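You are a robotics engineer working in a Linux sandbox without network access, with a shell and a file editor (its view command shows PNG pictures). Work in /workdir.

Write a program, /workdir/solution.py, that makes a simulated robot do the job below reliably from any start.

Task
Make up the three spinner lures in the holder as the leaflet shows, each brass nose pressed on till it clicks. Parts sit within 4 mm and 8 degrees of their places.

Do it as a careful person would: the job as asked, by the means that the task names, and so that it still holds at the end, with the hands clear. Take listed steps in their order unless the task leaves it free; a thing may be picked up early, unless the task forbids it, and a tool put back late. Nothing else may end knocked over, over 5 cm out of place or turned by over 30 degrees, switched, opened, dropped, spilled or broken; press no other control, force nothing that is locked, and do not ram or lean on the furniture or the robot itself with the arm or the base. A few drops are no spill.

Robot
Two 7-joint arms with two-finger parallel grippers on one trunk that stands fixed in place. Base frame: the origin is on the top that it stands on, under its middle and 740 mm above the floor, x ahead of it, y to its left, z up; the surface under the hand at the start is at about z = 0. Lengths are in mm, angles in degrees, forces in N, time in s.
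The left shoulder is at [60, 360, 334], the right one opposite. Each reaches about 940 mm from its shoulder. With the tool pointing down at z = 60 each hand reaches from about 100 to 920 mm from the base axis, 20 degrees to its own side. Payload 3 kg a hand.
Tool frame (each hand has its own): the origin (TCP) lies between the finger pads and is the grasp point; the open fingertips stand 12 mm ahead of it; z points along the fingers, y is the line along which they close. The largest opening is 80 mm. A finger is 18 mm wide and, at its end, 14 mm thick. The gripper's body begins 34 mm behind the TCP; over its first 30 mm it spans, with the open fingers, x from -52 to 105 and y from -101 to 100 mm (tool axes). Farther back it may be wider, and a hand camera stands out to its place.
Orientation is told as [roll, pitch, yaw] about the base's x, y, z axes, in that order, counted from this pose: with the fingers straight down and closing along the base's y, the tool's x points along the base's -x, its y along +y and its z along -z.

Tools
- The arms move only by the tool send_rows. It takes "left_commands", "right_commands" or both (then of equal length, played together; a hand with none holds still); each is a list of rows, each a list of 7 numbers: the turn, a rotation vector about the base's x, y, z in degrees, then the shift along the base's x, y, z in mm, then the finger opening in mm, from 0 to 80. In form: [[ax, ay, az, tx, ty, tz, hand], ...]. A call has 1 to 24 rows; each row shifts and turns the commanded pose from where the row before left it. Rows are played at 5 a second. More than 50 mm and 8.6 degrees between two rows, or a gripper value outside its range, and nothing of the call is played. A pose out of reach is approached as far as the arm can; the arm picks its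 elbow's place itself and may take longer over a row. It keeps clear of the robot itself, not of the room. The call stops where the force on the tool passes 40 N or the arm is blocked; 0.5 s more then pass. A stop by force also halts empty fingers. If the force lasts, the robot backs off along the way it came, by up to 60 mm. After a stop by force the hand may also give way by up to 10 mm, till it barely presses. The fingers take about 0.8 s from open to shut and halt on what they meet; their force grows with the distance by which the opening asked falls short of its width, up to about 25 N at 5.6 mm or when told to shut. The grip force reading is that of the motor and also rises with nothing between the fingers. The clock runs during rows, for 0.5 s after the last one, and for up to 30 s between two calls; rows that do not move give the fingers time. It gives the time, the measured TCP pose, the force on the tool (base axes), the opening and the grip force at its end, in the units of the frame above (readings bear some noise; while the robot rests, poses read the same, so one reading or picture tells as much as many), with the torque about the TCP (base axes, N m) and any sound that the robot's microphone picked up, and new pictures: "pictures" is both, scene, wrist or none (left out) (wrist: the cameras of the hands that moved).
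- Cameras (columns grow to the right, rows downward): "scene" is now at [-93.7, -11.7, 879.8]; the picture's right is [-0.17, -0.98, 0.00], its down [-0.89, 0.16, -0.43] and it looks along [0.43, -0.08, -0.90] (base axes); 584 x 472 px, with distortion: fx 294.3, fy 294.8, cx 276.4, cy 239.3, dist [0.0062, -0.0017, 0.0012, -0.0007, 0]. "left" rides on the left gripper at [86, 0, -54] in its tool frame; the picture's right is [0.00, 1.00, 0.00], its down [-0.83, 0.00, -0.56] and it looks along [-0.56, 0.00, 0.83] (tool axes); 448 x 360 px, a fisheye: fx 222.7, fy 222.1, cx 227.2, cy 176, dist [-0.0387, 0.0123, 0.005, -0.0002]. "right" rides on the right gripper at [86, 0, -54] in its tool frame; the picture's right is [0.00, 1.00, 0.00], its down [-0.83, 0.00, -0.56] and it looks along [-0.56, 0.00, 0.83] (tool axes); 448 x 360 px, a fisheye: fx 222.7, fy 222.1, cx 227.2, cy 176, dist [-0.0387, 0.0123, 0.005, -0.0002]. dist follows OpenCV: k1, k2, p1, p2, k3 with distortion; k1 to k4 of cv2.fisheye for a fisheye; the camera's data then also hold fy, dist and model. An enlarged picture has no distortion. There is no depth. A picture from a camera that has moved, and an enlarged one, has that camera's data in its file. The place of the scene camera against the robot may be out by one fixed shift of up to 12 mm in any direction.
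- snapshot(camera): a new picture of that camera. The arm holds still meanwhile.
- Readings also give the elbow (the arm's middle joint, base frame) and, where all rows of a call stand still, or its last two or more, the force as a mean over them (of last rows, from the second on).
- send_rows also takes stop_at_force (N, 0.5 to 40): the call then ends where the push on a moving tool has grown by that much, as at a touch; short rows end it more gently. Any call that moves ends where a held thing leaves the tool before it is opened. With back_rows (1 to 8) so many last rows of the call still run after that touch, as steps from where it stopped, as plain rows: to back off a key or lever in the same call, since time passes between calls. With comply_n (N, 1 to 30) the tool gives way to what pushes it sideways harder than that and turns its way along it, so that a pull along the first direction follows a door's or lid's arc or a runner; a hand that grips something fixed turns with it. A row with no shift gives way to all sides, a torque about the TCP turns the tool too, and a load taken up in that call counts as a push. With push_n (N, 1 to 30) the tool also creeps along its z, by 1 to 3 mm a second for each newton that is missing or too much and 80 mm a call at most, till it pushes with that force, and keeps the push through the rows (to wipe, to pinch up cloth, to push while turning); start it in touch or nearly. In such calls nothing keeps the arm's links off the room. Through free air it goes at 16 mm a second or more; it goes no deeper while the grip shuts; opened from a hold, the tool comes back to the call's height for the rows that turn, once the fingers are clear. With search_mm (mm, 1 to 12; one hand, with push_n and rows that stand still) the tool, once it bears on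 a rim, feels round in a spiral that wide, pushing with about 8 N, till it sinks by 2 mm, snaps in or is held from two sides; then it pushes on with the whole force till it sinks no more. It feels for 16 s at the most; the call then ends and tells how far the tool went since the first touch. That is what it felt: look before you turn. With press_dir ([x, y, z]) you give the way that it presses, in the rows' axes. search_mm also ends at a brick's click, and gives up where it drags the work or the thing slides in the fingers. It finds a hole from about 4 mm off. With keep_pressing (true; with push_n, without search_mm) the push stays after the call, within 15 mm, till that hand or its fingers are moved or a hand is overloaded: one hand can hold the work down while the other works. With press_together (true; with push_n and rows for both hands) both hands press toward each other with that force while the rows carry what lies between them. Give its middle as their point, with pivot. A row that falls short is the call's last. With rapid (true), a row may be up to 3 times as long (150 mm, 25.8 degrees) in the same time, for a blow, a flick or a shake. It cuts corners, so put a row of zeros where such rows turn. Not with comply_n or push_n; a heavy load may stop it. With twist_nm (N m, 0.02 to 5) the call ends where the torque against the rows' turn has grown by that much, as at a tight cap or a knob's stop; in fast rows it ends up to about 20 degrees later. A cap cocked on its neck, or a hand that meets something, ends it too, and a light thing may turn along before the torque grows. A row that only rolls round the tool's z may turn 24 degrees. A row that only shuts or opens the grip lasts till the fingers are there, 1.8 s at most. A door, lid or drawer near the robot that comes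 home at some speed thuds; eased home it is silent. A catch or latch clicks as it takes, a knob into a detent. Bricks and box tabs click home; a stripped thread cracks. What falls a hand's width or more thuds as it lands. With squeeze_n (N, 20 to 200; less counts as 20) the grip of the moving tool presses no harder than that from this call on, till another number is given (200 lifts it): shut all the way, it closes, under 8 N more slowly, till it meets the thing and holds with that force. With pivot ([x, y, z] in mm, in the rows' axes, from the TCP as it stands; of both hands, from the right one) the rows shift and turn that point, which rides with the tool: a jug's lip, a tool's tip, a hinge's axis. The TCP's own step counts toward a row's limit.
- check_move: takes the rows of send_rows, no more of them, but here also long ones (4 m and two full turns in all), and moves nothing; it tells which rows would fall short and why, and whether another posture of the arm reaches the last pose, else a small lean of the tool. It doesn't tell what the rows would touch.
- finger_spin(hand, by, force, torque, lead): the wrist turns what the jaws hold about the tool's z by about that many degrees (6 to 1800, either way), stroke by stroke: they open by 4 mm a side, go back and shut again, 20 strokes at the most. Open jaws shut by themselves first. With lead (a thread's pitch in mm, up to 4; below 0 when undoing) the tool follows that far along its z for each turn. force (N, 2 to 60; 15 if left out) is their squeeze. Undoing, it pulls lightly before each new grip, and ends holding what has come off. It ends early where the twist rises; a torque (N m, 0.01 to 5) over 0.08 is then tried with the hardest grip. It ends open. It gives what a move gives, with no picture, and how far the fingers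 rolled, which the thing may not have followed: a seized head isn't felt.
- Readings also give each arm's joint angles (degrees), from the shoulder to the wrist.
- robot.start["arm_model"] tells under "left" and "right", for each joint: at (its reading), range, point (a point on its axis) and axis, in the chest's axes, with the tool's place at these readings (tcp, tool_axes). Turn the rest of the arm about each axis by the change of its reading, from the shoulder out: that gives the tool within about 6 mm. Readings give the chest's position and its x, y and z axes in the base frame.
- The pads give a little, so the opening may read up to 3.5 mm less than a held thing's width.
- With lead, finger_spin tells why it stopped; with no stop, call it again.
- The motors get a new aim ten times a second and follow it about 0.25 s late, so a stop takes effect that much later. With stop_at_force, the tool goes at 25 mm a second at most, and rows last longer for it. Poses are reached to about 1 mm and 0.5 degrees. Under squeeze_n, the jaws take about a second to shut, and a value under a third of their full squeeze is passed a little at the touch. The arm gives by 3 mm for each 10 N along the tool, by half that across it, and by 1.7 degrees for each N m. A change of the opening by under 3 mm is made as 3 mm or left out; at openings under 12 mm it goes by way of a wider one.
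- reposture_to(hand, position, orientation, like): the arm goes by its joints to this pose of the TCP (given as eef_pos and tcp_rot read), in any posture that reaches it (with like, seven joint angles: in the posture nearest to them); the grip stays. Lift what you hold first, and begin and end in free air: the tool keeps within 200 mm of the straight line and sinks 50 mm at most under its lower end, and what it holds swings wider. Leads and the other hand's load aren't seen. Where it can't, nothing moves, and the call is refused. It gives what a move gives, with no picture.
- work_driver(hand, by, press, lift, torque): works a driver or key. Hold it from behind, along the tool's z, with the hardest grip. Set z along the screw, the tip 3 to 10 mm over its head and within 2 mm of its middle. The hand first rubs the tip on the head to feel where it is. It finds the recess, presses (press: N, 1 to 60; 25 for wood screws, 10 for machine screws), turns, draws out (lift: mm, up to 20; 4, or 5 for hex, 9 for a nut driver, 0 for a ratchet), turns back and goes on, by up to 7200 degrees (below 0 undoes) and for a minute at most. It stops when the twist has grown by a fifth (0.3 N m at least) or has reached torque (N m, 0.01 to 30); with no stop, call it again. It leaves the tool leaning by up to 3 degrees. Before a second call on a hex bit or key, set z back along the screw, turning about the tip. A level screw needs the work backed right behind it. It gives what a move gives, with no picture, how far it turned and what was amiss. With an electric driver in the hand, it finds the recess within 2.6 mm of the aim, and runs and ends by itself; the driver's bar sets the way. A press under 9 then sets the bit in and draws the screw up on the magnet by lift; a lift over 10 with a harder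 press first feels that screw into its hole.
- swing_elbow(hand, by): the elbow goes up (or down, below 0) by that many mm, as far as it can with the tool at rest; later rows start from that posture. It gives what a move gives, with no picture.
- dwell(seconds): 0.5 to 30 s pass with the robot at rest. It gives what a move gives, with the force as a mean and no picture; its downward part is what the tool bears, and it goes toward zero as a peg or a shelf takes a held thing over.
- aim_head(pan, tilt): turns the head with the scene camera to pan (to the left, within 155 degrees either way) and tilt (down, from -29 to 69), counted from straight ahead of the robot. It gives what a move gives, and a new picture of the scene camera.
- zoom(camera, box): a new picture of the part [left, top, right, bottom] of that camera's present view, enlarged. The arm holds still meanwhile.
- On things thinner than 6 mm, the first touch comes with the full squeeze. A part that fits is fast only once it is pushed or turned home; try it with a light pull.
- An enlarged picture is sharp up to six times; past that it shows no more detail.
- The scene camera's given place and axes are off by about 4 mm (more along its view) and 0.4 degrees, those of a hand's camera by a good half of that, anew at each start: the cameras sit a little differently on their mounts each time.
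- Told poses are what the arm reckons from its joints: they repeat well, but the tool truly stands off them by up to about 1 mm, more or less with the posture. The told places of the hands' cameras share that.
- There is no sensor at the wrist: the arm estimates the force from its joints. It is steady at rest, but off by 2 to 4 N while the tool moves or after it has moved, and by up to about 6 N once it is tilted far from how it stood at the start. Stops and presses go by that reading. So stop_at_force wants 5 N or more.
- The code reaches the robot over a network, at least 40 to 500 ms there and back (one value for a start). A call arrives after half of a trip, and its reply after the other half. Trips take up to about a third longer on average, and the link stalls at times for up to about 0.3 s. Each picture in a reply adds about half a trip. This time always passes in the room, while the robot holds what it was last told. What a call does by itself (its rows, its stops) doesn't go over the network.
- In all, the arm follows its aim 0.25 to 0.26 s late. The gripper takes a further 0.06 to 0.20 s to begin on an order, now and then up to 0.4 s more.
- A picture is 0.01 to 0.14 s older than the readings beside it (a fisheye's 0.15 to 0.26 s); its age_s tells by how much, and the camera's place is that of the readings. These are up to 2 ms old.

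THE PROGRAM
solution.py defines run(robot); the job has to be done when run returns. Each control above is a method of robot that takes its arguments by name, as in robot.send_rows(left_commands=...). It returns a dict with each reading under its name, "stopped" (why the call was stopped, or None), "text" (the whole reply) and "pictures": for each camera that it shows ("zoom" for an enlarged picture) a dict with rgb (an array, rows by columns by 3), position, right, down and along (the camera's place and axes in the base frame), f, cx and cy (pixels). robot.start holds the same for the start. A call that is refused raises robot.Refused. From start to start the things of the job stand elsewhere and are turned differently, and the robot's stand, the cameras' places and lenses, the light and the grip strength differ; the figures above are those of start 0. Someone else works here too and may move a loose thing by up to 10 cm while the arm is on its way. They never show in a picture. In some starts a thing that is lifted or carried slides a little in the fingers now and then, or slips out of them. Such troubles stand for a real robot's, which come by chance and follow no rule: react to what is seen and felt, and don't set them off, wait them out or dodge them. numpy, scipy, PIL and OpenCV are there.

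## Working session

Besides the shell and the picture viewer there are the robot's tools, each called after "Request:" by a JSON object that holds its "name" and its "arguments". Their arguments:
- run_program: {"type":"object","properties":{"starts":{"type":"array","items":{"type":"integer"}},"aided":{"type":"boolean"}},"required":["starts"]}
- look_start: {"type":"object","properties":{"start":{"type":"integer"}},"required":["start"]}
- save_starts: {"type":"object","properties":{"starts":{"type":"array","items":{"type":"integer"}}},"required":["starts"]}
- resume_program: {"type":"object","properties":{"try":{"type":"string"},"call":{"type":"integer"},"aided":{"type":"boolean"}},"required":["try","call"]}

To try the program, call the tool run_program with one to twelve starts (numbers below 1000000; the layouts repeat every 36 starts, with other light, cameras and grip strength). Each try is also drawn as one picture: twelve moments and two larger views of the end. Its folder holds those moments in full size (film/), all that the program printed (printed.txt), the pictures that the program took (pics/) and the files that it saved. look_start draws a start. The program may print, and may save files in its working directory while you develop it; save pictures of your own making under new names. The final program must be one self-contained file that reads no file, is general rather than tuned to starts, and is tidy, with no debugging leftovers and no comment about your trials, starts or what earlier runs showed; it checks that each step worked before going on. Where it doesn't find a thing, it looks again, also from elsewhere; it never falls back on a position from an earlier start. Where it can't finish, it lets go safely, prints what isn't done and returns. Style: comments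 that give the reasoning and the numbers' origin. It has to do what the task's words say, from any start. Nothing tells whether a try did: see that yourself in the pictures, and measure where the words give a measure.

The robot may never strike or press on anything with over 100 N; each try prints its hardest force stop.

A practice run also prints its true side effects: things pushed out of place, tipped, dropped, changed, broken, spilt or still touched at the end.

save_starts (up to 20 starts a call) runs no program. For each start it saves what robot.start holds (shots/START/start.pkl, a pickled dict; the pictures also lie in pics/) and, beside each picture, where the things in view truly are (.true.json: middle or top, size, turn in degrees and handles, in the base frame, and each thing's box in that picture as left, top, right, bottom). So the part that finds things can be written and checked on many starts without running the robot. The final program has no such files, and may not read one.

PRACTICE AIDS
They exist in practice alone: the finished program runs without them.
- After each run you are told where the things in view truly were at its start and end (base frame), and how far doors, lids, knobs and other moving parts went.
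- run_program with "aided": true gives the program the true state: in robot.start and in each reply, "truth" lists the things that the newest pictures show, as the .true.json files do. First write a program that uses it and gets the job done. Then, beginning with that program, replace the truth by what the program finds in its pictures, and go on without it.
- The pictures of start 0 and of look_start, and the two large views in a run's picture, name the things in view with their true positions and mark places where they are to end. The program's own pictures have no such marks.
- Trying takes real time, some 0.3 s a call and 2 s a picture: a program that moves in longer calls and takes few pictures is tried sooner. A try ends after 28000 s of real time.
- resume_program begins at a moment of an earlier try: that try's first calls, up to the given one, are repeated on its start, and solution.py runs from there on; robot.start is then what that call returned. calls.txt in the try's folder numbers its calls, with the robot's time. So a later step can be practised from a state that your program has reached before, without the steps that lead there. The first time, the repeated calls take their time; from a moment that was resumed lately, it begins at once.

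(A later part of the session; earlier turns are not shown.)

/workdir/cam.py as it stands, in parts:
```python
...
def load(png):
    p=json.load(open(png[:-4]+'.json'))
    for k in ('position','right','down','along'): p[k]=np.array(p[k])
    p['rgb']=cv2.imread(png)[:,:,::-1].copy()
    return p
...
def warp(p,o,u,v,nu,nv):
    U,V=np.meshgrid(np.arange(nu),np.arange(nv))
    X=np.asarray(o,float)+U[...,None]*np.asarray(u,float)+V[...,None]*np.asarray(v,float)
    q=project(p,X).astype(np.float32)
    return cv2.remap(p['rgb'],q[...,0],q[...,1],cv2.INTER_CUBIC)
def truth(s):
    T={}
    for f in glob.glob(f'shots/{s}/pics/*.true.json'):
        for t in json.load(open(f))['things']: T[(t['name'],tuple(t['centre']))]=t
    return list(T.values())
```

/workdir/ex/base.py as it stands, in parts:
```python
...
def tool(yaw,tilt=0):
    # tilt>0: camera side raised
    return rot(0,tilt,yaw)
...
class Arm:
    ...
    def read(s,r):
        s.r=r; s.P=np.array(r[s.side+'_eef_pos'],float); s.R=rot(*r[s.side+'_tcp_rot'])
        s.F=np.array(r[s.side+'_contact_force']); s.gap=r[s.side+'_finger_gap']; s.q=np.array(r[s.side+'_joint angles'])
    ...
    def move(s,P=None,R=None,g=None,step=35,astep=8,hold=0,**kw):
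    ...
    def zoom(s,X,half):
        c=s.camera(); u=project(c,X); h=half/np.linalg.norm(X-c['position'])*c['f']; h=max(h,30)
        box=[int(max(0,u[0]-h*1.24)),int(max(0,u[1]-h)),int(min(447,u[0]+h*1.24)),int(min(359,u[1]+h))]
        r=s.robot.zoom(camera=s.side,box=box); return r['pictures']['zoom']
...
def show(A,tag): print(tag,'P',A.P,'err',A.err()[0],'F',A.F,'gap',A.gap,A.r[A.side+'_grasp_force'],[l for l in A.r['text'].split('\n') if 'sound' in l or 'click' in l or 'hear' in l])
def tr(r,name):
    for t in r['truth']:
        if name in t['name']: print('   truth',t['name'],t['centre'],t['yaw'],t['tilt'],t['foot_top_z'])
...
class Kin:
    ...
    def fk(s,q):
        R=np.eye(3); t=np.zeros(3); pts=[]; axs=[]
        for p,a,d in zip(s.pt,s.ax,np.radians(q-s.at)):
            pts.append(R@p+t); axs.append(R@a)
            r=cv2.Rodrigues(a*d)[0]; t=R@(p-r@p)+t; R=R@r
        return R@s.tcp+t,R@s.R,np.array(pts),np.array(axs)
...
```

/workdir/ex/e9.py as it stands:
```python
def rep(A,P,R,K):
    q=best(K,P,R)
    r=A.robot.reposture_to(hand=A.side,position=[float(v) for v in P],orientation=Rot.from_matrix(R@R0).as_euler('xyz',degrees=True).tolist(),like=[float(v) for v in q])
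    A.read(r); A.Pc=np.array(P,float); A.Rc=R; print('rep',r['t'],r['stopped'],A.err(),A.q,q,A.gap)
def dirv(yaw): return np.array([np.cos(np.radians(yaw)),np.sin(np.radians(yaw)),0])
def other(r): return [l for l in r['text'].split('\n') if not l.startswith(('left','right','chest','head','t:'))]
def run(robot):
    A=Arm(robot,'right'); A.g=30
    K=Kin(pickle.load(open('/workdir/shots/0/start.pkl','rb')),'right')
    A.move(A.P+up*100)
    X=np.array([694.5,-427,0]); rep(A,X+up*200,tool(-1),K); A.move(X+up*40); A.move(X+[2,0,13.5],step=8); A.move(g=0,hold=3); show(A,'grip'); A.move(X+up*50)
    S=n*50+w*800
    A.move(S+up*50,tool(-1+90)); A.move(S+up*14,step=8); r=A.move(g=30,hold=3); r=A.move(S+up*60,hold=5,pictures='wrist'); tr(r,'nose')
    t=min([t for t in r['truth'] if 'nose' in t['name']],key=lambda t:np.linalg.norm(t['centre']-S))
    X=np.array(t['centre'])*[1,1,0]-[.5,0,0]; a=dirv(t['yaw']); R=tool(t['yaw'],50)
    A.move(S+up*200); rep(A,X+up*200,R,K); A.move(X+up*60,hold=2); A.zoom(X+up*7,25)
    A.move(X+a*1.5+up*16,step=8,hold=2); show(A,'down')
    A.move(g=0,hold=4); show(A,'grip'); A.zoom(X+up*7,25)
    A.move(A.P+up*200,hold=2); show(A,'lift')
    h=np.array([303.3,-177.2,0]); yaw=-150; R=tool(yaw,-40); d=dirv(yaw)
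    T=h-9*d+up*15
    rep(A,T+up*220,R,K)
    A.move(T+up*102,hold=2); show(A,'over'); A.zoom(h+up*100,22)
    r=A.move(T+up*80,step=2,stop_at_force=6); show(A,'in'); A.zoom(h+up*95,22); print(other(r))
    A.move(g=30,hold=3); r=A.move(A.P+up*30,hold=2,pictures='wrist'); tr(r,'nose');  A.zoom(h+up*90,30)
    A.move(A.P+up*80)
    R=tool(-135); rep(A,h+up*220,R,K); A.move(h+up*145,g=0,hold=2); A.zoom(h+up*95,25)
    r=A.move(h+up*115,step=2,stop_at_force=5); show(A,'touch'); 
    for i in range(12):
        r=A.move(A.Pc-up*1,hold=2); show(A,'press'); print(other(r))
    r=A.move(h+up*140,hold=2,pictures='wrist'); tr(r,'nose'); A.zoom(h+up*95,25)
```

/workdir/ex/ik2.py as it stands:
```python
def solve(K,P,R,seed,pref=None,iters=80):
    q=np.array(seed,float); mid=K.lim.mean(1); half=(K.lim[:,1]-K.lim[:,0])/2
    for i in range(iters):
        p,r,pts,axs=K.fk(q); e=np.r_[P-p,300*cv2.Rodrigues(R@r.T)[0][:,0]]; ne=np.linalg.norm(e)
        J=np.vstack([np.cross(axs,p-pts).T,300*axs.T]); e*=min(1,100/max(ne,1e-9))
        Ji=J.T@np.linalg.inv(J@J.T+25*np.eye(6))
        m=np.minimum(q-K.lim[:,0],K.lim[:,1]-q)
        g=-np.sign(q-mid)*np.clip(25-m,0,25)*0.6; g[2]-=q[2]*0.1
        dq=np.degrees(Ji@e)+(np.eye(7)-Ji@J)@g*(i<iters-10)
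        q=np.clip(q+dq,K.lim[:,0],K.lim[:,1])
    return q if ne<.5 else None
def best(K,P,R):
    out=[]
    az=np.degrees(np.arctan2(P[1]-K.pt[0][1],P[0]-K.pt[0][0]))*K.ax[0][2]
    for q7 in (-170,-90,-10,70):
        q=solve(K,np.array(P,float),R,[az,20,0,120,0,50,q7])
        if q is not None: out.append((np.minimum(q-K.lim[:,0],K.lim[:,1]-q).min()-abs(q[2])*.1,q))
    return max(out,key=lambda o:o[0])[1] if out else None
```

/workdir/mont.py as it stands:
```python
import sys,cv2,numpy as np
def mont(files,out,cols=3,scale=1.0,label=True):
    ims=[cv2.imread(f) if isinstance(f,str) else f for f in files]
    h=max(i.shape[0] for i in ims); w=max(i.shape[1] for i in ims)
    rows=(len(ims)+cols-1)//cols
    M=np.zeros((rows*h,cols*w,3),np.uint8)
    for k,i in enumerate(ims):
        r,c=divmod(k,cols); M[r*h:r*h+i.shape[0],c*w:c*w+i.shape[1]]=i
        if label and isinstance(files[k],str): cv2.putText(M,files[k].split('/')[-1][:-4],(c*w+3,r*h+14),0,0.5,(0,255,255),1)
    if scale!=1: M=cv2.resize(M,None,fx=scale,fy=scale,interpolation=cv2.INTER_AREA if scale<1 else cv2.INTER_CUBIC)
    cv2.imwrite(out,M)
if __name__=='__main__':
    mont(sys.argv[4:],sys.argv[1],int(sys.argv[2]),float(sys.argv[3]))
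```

View /workdir/v/m.png

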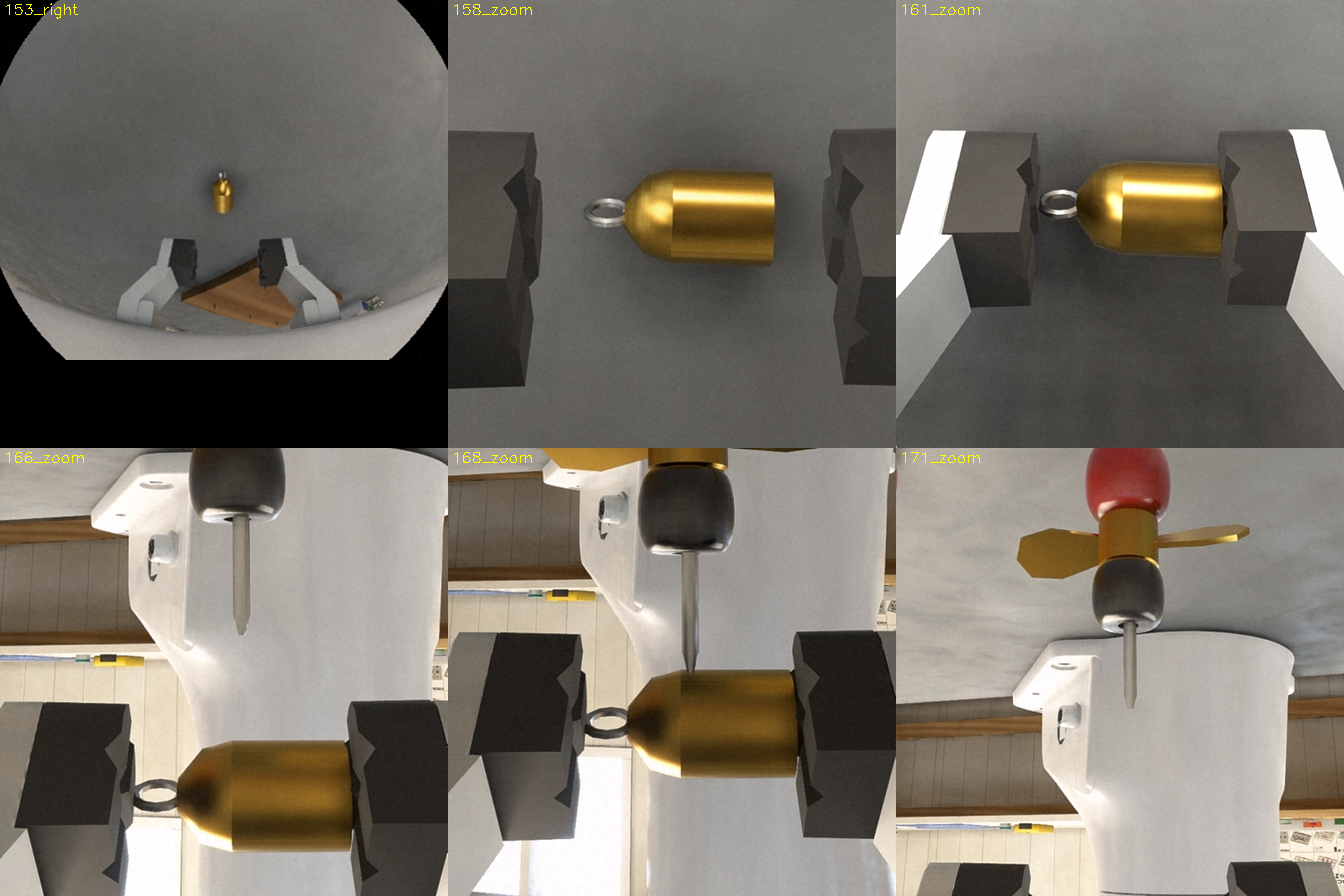

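```bash
cd /workdir && cat > ik_a.py <<'E'
exec(open('ex/base.py').read()); exec(open('ex/ik2.py').read())
st=pickle.load(open('shots/0/start.pkl','rb'))
print(st['arm_model']['right'])
def best2(K,P,R):
    out=[]
    az=np.degrees(np.arctan2(P[1]-K.pt[0][1],P[0]-K.pt[0][0]))*K.ax[0][2]
    for q7 in (-170,-90,-10,70):
      for q5 in (-70,0,70):
        q=solve(K,np.array(P,float),R,[az,20,0,120,q5,50,q7],iters=50)
        if q is not None: out.append((np.minimum(q-K.lim[:,0],K.lim[:,1]-q).min()-abs(q[2])*.1,q))
    return max(out,key=lambda o:o[0]) if out else None
for side in ('right','left'):
    K=Kin(st,side)
    for tilt in (-40,-55,-65,60,75):
        for name,d in (('rack',n),('front',-n)):
            # hand body toward d
            yaw=np.degrees(np.arctan2(d[1],d[0]))+(180 if tilt<0 else 0)
            for ww in (340,460):
                P=n*90+w*ww+up*95
                b=best2(K,P,tool(yaw,tilt))
                if b is None: print(side,tilt,name,ww,None); continue
                pts=K.fk(b[1])[2]
                print(side,tilt,name,ww,round(b[0]),b[1].round(),'elb',pts[3].round(),'wr',pts[5].round())
E
python3 ik_a.py; python3 - <<'E'
import sys; sys.path.insert(0,'/workdir')
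import os; os.chdir('/workdir')
from cam import *
from collections import defaultdict
S=defaultdict(set)
for s in range(20):
    for t in truth(s): S[t['name']].add(tuple(t['size']))
for k,v in S.items(): print(k,v)
E
```

```text
{'at': [0.5, -36.94, 0.15, 155.58, 0.1, 61.43, 0.62], 'range': [[-164.0, 164.0], [-99.0, 99.0], [-164.0, 164.0], [6.0, 174.0], [-164.0, 164.0], [-33.0, 179.0], [-209.0, 119.0]], 'point': [[60.0, -360.0, 0.0], [60.0, -360.0, 0.0], [-129.9, -361.7, 252.6], [-64.0, -360.9, 302.2], [312.6, -357.0, 190.5], [312.6, -357.0, 190.5], [400.4, -356.1, 83.4]], 'axis': [[0.0, 0.0, 1.0], [-0.0087, 1.0, 0.0], [-0.601, -0.0052, 0.7993], [-0.0107, 0.9999, -0.0015], [0.8776, 0.0087, -0.4794], [-0.0099, 1.0, 0.0], [-0.0013, -0.0001, -1.0]], 'slides': [False, False, False, False, False, False, False], 'tcp': [400.3, -356.1, -16.6], 'tool_axes': [[-1.0, 0.001, 0.0013], [0.001, 1.0, -0.0001], [-0.0013, -0.0001, -1.0]]}
right -40 rack 340 27 [  35.   11.    4.  146.   -5.   64. -182.] elb [ 172. -275.  629.] wr [ 348. -128.  310.]
right -40 rack 460 20 [  15.   14.    8.  140.  -17.   65. -189.] elb [ 209. -308.  620.] wr [ 427. -205.  309.]
right -40 front 340 -7 [  99.  -47. -104.  171. -160.   28.   95.] elb [ 177. -589.  535.] wr [ 276. -328.  259.]
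right -40 front 460 10 [  15.   -1.   -0.  164.  134.   27. -161.] elb [ 136. -340.  651.] wr [ 320. -291.  307.]
right -55 rack 340 28 [  34.   21.    5.  135.   -6.   80. -181.] elb [ 211. -247.  601.] wr [387. -92. 286.]
right -55 rack 460 22 [  18.   24.    7.  130.  -18.   81. -187.] elb [ 248. -287.  591.] wr [ 466. -170.  285.]
right -55 front 340 None
right -55 front 460 8 [-113.   85.   49.  161. -147.   19.   23.] elb [  -5. -679.  309.] wr [ 260. -439.  147.]
right -65 rack 340 28 [  34.   28.    6.  128.   -6.   90. -180.] elb [ 237. -230.  576.] wr [410. -70. 262.]
right -65 rack 460 22 [  20.   30.    7.  123.  -19.   92. -186.] elb [ 273. -272.  566.] wr [ 489. -149.  262.]
right -65 front 340 0 [-145.   99.   -1.  169. -160.   25.  -23.] elb [-186. -532.  205.] wr [ 123. -309.  109.]
right -65 front 460 3 [  -1.    6.    0.  171.  132.   63. -177.] elb [ 173. -363.  640.] wr [ 279. -365.  262.]
right 60 rack 340 43 [ 40.  24.  -0. 131.  -4.  85.  -2.] elb [ 216. -229.  589.] wr [397. -79. 275.]
right 60 rack 460 48 [ 26.  27.   0. 126. -16.  86.  -8.] elb [ 254. -265.  579.] wr [ 476. -157.  274.]
right 60 front 340 None
right 60 front 460 5 [-116.   90.   44.  160. -148.   16. -164.] elb [ -27. -670.  277.] wr [ 250. -436.  125.]
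right 75 rack 340 53 [ 40.  34.  -0. 121.  -5.  99.  -2.] elb [ 248. -201.  549.] wr [427. -49. 233.]
right 75 rack 460 58 [ 27.  37.   0. 116. -17. 101.  -8.] elb [ 286. -242.  538.] wr [ 506. -128.  233.]
right 75 front 340 None
right 75 front 460 3 [-10.  13.   1. 171. 127.  77.  -3.] elb [ 212. -384.  622.] wr [ 267. -391.  233.]
left -40 rack 340 55 [  59.   29.   -0.  119.   66.   43. -131.] elb [176. 168. 571.] wr [320. -67. 291.]
left -40 rack 460 55 [  55.   44.    1.   92.   54.   50. -119.] elb [221. 131. 502.] wr [ 406. -136.  281.]
left -40 front 340 8 [128.  65. -63. 102.  23.  63. 105.] elb [-68.  75. 431.] wr [ 162. -198.  268.]
left -40 front 460 4 [101.  69. -50.  69.  10.  73. 110.] elb [ 61.  39. 395.] wr [ 253. -281.  273.]
left -55 rack 340 57 [  54.   32.   -0.  117.   77.   56. -143.] elb [200. 168. 559.] wr [358. -47. 271.]
left -55 rack 460 52 [  52.   47.   -0.   90.   69.   61. -130.] elb [239. 134. 487.] wr [ 438. -117.  260.]
left -55 front 340 4 [129.  76. -66.  94.  18.  73. 108.] elb [-81.  69. 378.] wr [ 136. -226.  237.]
left -55 front 460 -2 [ 98.  76. -48.  56.  -2.  85. 116.] elb [ 75.  34. 355.] wr [ 228. -310.  245.]
left -65 rack 340 58 [  51.   35.   -0.  116.   82.   66. -148.] elb [217. 167. 545.] wr [381. -33. 250.]
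left -65 rack 460 49 [  49.   50.    0.   88.   76.   69. -135.] elb [253. 136. 472.] wr [ 459. -103.  239.]
left -65 front 340 0 [128.  79. -64.  89.  10.  79. 113.] elb [-75.  64. 359.] wr [ 124. -242.  213.]
left -65 front 460 None
left 60 rack 340 57 [ 52.  33.  -0. 117.  80.  61.  35.] elb [208. 168. 553.] wr [370. -40. 261.]
left 60 rack 460 50 [51. 49. -0. 89. 72. 65. 47.] elb [246. 135. 480.] wr [ 449. -110.  250.]
left 60 front 340 51 [ 80.  48.   0.  89. -45.  89. -34.] elb [111.  75. 485.] wr [ 168. -243.  262.]
left 60 front 460 28 [ 76.  71.  -0.  47. -49.  99. -50.] elb [141.  44. 358.] wr [ 234. -321.  248.]
left 75 rack 340 60 [ 48.  39.  -0. 114.  86.  75.  28.] elb [236. 164. 528.] wr [402. -20. 224.]
left 75 rack 460 45 [47. 54. -0. 86. 82. 77. 41.] elb [266. 136. 453.] wr [477. -91. 212.]
left 75 front 340 42 [ 83.  57.  -0.  79. -51. 103. -34.] elb [ 99.  53. 438.] wr [ 141. -270.  219.]
left 75 front 460 None
yellow lure body {(14.0, 14.0, 90.0)}
big red bead {(16.0, 16.0, 14.0)}
gold propeller {(44.0, 11.0, 10.0)}
small black bead {(13.0, 13.0, 11.0)}
green lure body {(14.0, 14.0, 90.0)}
big orange bead {(16.0, 16.0, 14.0)}
silver propeller {(44.0, 11.0, 10.0)}
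small white bead {(13.0, 13.0, 11.0)}
blue lure body {(14.0, 14.0, 90.0)}
big pink bead {(16.0, 16.0, 14.0)}
brass nose {(14.0, 14.0, 27.0)}
leaflet {(420.0, 193.0, 265.0)}
bead board {(184.0, 124.0, 18.0)}
small yellow bead {(13.0, 13.0, 11.0)}
lure body rack {(160.0, 44.0, 18.0)}
```

```bash
cd /workdir && python3 - <<'E'
src=open('ex/e9.py').read()
head=src[:src.index('def run(robot)')]
open('ex/e10.py','w').write(head+'''
def run(robot):
    A=Arm(robot,'right'); A.g=30
    K=Kin(pickle.load(open('/workdir/shots/0/start.pkl','rb')),'right')
    A.move(A.P+up*100)
    X=np.array([694.5,-427,0]); a=dirv(179); base=X-13.5*a; G=base+10.5*a; R=tool(179,35)
    rep(A,G+up*200,R,K); A.move(G+up*60,hold=2); A.zoom(X+up*7,25)
    A.move(G+up*16.5,step=8,hold=2); show(A,'down')
    A.move(g=0,hold=4); show(A,'grip'); A.zoom(X+up*7,25)
    A.move(A.P+up*200,hold=2); show(A,'lift')
    h=np.array([303.3,-177.2,0]); yaw=-135; R=tool(yaw,-55); d=dirv(yaw)
    T=h-9.5*d
    rep(A,T+up*240,R,K)
    A.move(T+up*112,hold=2,pictures='both'); show(A,'over'); A.zoom(h+up*100,22)
    r=A.move(T+up*85,step=2,stop_at_force=6); show(A,'in'); A.zoom(h+up*95,22); print(other(r))
    for i in range(14):
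        r=A.move(A.Pc-up*1,hold=2); show(A,'press'); print(other(r),[k for k in r if not k.startswith(('left','right','chest','head'))])
        if A.F[2]>32: break
    A.zoom(h+up*90,22)
    A.move(A.P); A.move(g=30,hold=3); r=A.move(A.P+up*30,hold=2,pictures='wrist'); tr(r,'nose');  A.zoom(h+up*90,30)
    A.move(A.P+up*80)
''')
E
cat ex/base.py ex/ik2.py ex/e10.py > solution.py
```

```text
(no output)
```

Request:
{"name": "resume_program", "arguments": {"try": "009_start0", "call": 113, "aided": true}}

```text
start 0: the program ran to its end; ended at 198 s after 34 calls; force stops 0; side effects: none; picture: runs/014_start0/film.png
truly, at the start (base frame, mm): yellow lure body middle [454.0, -154.0, 49.0], turned -44.0 degrees; big red bead middle [602.0, -190.0, 7.0], turned 43.0 degrees; gold propeller middle [315.0, 41.0, 5.0], turned 32.0 degrees; small black bead middle [359.0, -1.0, 6.0], turned 41.0 degrees; green lure body middle [380.0, -81.0, 49.0], turned -44.0 degrees; big orange bead middle [103.0, -70.0, 7.0], turned 78.0 degrees; silver propeller middle [441.0, -252.0, 5.0], turned -116.0 degrees; small white bead middle [477.0, -222.0, 6.0], turned 151.0 degrees; blue lure body middle [417.0, -118.0, 49.0], turned -44.0 degrees; big pink bead middle [202.0, -143.0, 7.0], turned -101.0 degrees; gold propeller middle [361.0, -307.0, 5.0], turned 105.0 degrees; brass nose middle [569.0, -155.0, 7.0], turned 32.0 degrees; brass nose middle [147.0, -130.0, 7.0], turned -33.0 degrees; brass nose middle [695.0, -427.0, 7.0], turned 179.0 degrees; leaflet middle [640.0, -13.0, 133.0], turned -45.0 degrees; bead board middle [548.0, -350.0, 9.0], turned -45.0 degrees
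truly, at the end (base frame, mm): yellow lure body middle [304.0, -177.0, 51.0], turned -44.0 degrees; big red bead middle [304.0, -176.0, 53.0], turned 41.0 degrees; gold propeller middle [315.0, 41.0, 5.0], turned 32.0 degrees; small black bead middle [304.0, -177.0, 76.0], turned 39.0 degrees; green lure body middle [346.0, -220.0, 51.0], turned -38.0 degrees; big orange bead middle [103.0, -70.0, 7.0], turned 78.0 degrees; silver propeller middle [441.0, -252.0, 5.0], turned -116.0 degrees; blue lure body middle [389.0, -262.0, 51.0], turned -44.0 degrees; big pink bead middle [202.0, -143.0, 7.0], turned -101.0 degrees; gold propeller middle [303.0, -177.0, 65.0], turned 133.0 degrees; small yellow bead middle [47.0, -69.0, 6.0], turned 79.0 degrees; brass nose middle [147.0, -130.0, 7.0], turned -33.0 degrees; brass nose middle [304.0, -177.0, 96.0], turned 41.0 degrees; lure body rack middle [417.0, -118.0, 9.0], turned -44.0 degrees; bead board middle [216.0, -18.0, 9.0], turned -45.0 degrees; bead board middle [548.0, -350.0, 9.0], turned -45.0 degrees
0.28 0.4 ] F [-1.4 -1.7 -1.4] gap 12.5 24.5 []
STOP stopped in row 12 (right hand): the force on the tool changed by as much as was asked; the commanded pose now lies on the row's line, as far along as the tool got
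in P [ 310.1 -170.1   93.4] err [0. 0. 0.] F [-0.1 -1.9  0.6] gap 12.5 24.7 []
["stopped in row 12 (right hand): the force on the tool changed by as much as was asked; the commanded pose now lies on the row's line, as far along as the tool got"]
press P [ 310.3 -169.8   93.3] err [0.2 0.3 0.9] F [-0.1 -2.   2.9] gap 12.5 24.9 []
[] ['stopped', 'text', 't', 'truth', 'pictures']
press P [ 310.6 -170.4   93.2] err [ 0.5 -0.3  1.8] F [-0.2 -1.6  6.5] gap 12.5 25.1 []
[] ['stopped', 'text', 't', 'truth', 'pictures']
press P [ 310.7 -169.9   93.2] err [0.6 0.2 2.8] F [-0.6 -1.9 10. ] gap 12.5 24.9 []
[] ['stopped', 'text', 't', 'truth', 'pictures']
press P [ 310.6 -170.    92.2] err [0.5 0.1 2.8] F [-0.3 -1.5  9.6] gap 12.5 25.1 ['heard: snap']
['heard: snap'] ['stopped', 'text', 't', 'heard', 'truth', 'pictures']
press P [ 311.1 -169.5   92.1] err [1.  0.6 3.7] F [-0.5 -1.7 13.1] gap 12.5 24.8 []
[] ['stopped', 'text', 't', 'truth', 'pictures']
press P [ 311.  -169.4   91.6] err [0.9 0.7 4.2] F [-0.6 -1.7 14.7] gap 12.5 25.2 []
[] ['stopped', 'text', 't', 'truth', 'pictures']
press P [ 311.3 -169.3   90.9] err [1.2 0.8 4.5] F [-0.5 -1.7 15. ] gap 12.5 24.9 []
[] ['stopped', 'text', 't', 'truth', 'pictures']
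press P [ 311.1 -169.2   89.6] err [1.  0.9 4.2] F [ 0.1 -1.9 14.7] gap 12.5 24.9 []
[] ['stopped', 'text', 't', 'truth', 'pictures']
press P [ 311.1 -169.2   89.2] err [1.  0.9 4.8] F [ 0.1 -2.  15.3] gap 12.5 24.7 []
[] ['stopped', 'text', 't', 'truth', 'pictures']
press P [ 311.1 -169.2   87.7] err [1.  0.9 4.3] F [-0.1 -2.3 15.3] gap 12.5 25.1 []
[] ['stopped', 'text', 't', 'truth', 'pictures']
press P [ 311.  -169.2   87.2] err [0.9 0.9 4.8] F [-0.3 -2.2 15.3] gap 12.5 25.4 []
[] ['stopped', 'text', 't', 'truth', 'pictures']
press P [ 310.7 -169.4   86. ] err [0.6 0.7 4.6] F [-0.5 -2.4 15.6] gap 12.5 24.9 []
[] ['stopped', 'text', 't', 'truth', 'pictures']
press P [ 310.6 -169.5   85.5] err [0.5 0.6 5.1] F [-0.7 -2.4 16.1] gap 12.5 25.4 []
[] ['stopped', 'text', 't', 'truth', 'pictures']
press P [ 310.5 -169.5   83.6] err [0.4 0.6 4.2] F [-0.4 -2.2 15.9] gap 12.5 25.0 []
[] ['stopped', 'text', 't', 'truth', 'pictures']
   truth brass nose [147.0, -130.0, 7.0] -33.0 90 [0.0, 14.0]
   truth brass nose [304.0, -177.0, 96.0] 41.0 0 [82.0, 109.0]
```

```bash
cd /workdir && head -8 runs/014_start0/printed.txt; ls runs/014_start0/pics; python3 mont.py v/m.png 3 1 runs/014_start0/pics/*zoom.png
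```

```text
rep 154.4 None (array([-0.2 , -0.45, -0.3 ]), array([ 0. ,  0.1, -0. ])) [ -29.2   21.    18.1  127.4  -35.    -2.  -157.9] [ -27.22   20.7    16.62  127.98  -30.33   -2.56 -161.72] 30.0
down P [ 697.4 -426.9   17.1] err [-0.1   0.15  0.6 ] F [-1.3  0.3 -1.1] gap 30.0 0.0 []
grip P [ 697.3 -426.9   17. ] err [-0.2   0.15  0.5 ] F [-1.3  0.3 -1.2] gap 12.5 25.1 []
lift P [ 697.3 -427.   217.2] err [-0.  -0.1  0.2] F [ 0.4  0.5 -0.9] gap 12.5 25.3 []
rep 167.5 None (array([-0.42, -0.12, -0.3 ]), array([ 0.2 ,  0.2 , -0.11])) [  34.2    3.6    5.8  131.5   -4.1   99.8 -183.5] [  39.98    3.58    0.07  131.5    -4.12   99.79 -183.56] 12.5
over P [ 310.1 -170.2  112.4] err [0.08 0.28 0.4 ] F [-1.4 -1.7 -1.4] gap 12.5 24.5 []
STOP stopped in row 12 (right hand): the force on the tool changed by as much as was asked; the commanded pose now lies on the row's line, as far along as the tool got
in P [ 310.1 -170.1   93.4] err [0. 0. 0.] F [-0.1 -1.9  0.6] gap 12.5 24.7 []
140_zoom.json
140_zoom.png
141_right.json
141_right.png
146_zoom.json
146_zoom.png
149_zoom.json
149_zoom.png
153_right.json
153_right.png
153_scene.json
153_scene.png
154_zoom.json
154_zoom.png
156_zoom.json
156_zoom.png
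173_zoom.json
173_zoom.png
176_right.json
176_right.png
177_zoom.json
177_zoom.png
```

View /workdir/v/m.png

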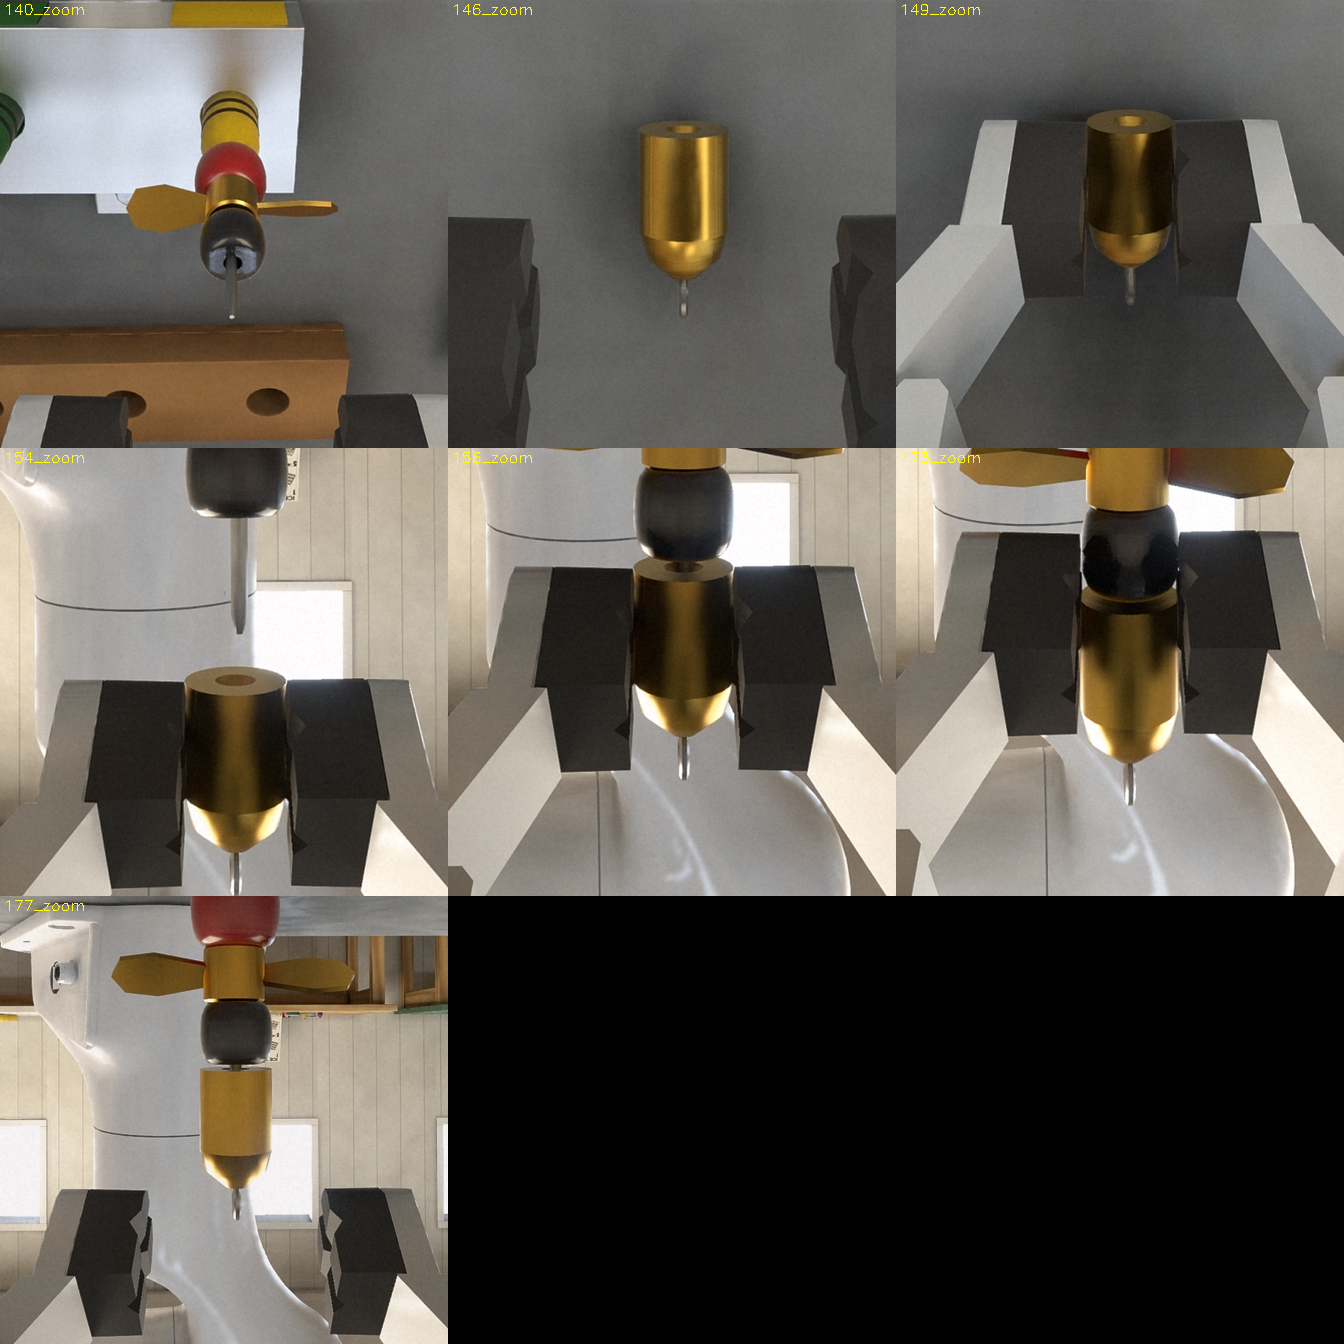

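View /workdir/runs/014_start0/film.png

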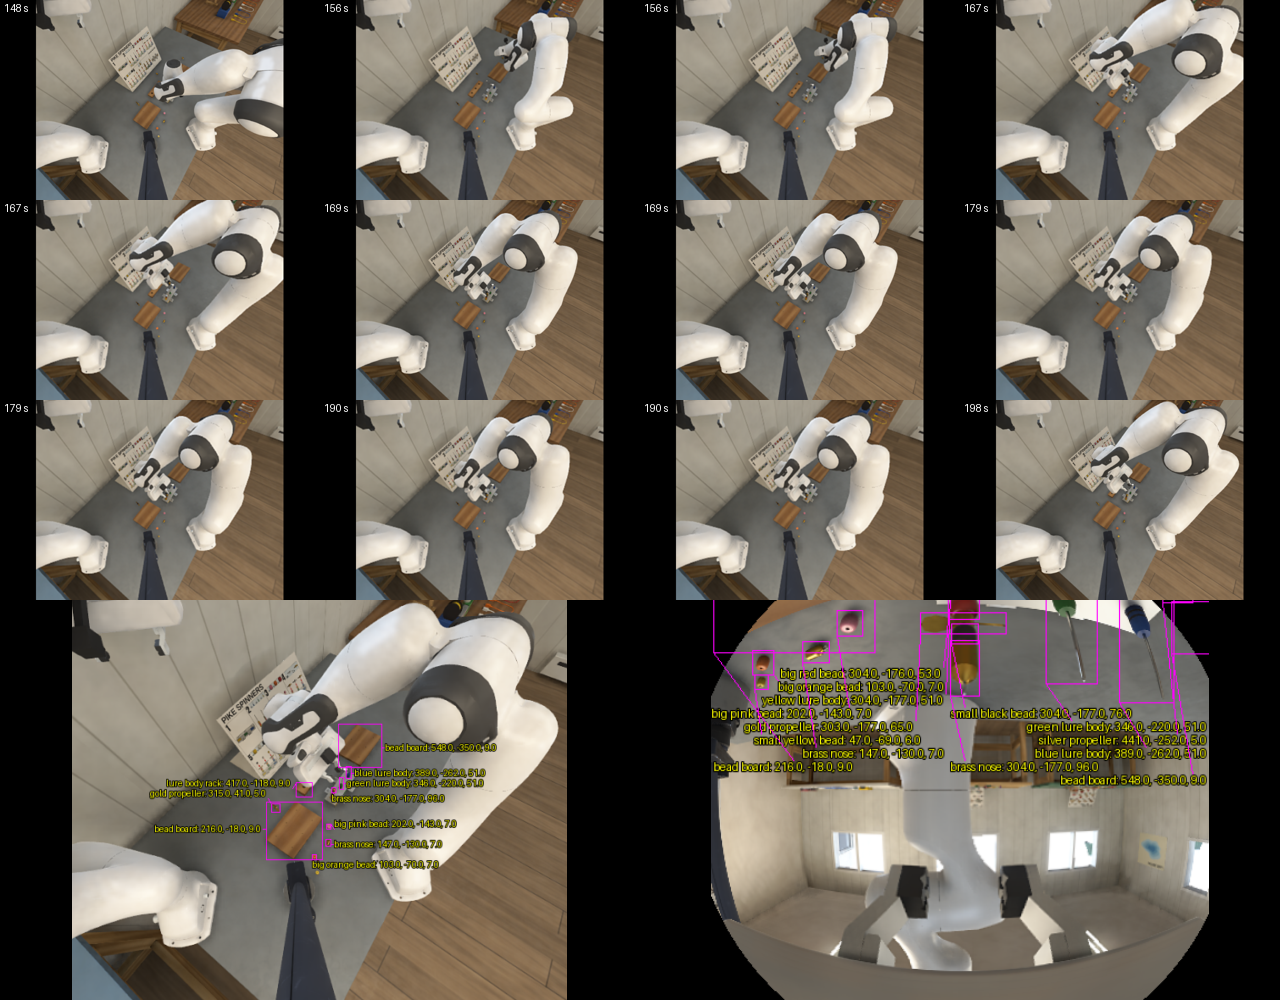

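```bash
cd /workdir && cat > stat1.py <<'E'
from cam import *
import pickle
np.set_printoptions(precision=0,suppress=True,linewidth=200)
ims=[]
pts=[]
for s in range(20):
    st=pickle.load(open(f'shots/{s}/start.pkl','rb'))
    sg=1 if st['head pan, tilt'][0]<0 else -1
    n=np.array([1,sg,0])/2**.5; w=np.array([1,-sg,0])/2**.5
    p=st['pictures']['scene']
    ims.append(warp(p,n*520-w*60+[0,0,8],w*3.0,-n*3.0,320,240)[:,:,::-1])
    for t in truth(s):
        c=np.array(t['centre'])
        if any(k in t['name'] for k in('bead','prop','nose')) and 'board' not in t['name']: pts.append((c@n,c@w,c[2],t['tilt'],s))
    print(s,sg,st['head pan, tilt'],[ (t['name'][:8],round(np.array(t['centre'])@n),round(np.array(t['centre'])@w),round((t['yaw']*sg+45+90)%180-90)) for t in truth(s) if t['name'] in('leaflet','bead board','lure body rack')])
pts=np.array(pts); print(pts.min(0),pts.max(0))
from mont import mont
mont(ims,'v/m.png',5,1)
M=np.full((720,1000,3),255,np.uint8)
for a,b,z,t,s in pts: cv2.circle(M,(int(b+60),int(520-a)),3,(0,0,255) if z>12 else (0,0,0),-1)
for a,b in ((0,0),(-212,297),(297,-212),(95,400)): cv2.circle(M,(int(b+60),int(520-a)),50,(255,0,0),1)
cv2.imwrite('v/p.png',M)
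E
python3 stat1.py
```

```text
0 1 [-10.0, 64.3] [('leaflet', 443, 462, 0), ('bead boa', 140, 635, 0)]
1 1 [-23.9, 64.1] [('leaflet', 451, 494, -2), ('lure bod', 208, 438, 0)]
2 -1 [18.8, 59.2] [('leaflet', 446, 432, -4), ('bead boa', 140, 635, 0)]
3 1 [-11.0, 62.6] [('leaflet', 416, 496, -4)]
4 -1 [26.1, 58.4] [('leaflet', 437, 389, -8)]
5 -1 [40.4, 68.7] [('leaflet', 424, 450, -3)]
6 1 [-15.4, 62.6] [('leaflet', 436, 363, -4), ('bead boa', 140, 635, 0)]
7 1 [-25.5, 63.4] [('leaflet', 390, 532, 1), ('bead boa', 11, 680, 7)]
8 -1 [12.2, 59.7] [('leaflet', 447, 447, 4), ('bead boa', 129, 647, -6)]
9 1 [-14.9, 60.4] [('leaflet', 460, 395, -2)]
10 1 [-14.8, 59.7] [('leaflet', 451, 424, 2)]
11 1 [-22.1, 60.6] [('leaflet', 451, 366, 1), ('lure bod', 190, 445, 7), ('bead boa', 117, 657, 15)]
12 -1 [9.2, 61.6] [('leaflet', 428, 407, 4)]
13 1 [-10.1, 69.2] [('bead boa', 140, 535, 0), ('leaflet', 402, 390, 1), ('lure bod', 196, 295, -5)]
14 1 [-9.4, 64.6] [('leaflet', 414, 356, 1)]
15 -1 [15.6, 61.9] [('leaflet', 453, 484, 1)]
16 -1 [10.6, 64.4] [('leaflet', 381, 511, -7), ('bead boa', 52, 662, -7)]
17 1 [-11.2, 63.5] [('leaflet', 387, 462, 2)]
18 -1 [22.0, 62.9] [('leaflet', 438, 398, -1)]
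19 1 [-16.0, 63.9] [('bead boa', 67, 620, 12), ('leaflet', 443, 483, -4)]
[-98.  -3.   5.   0.   0.] [335. 793.  19. 180.  19.]
```

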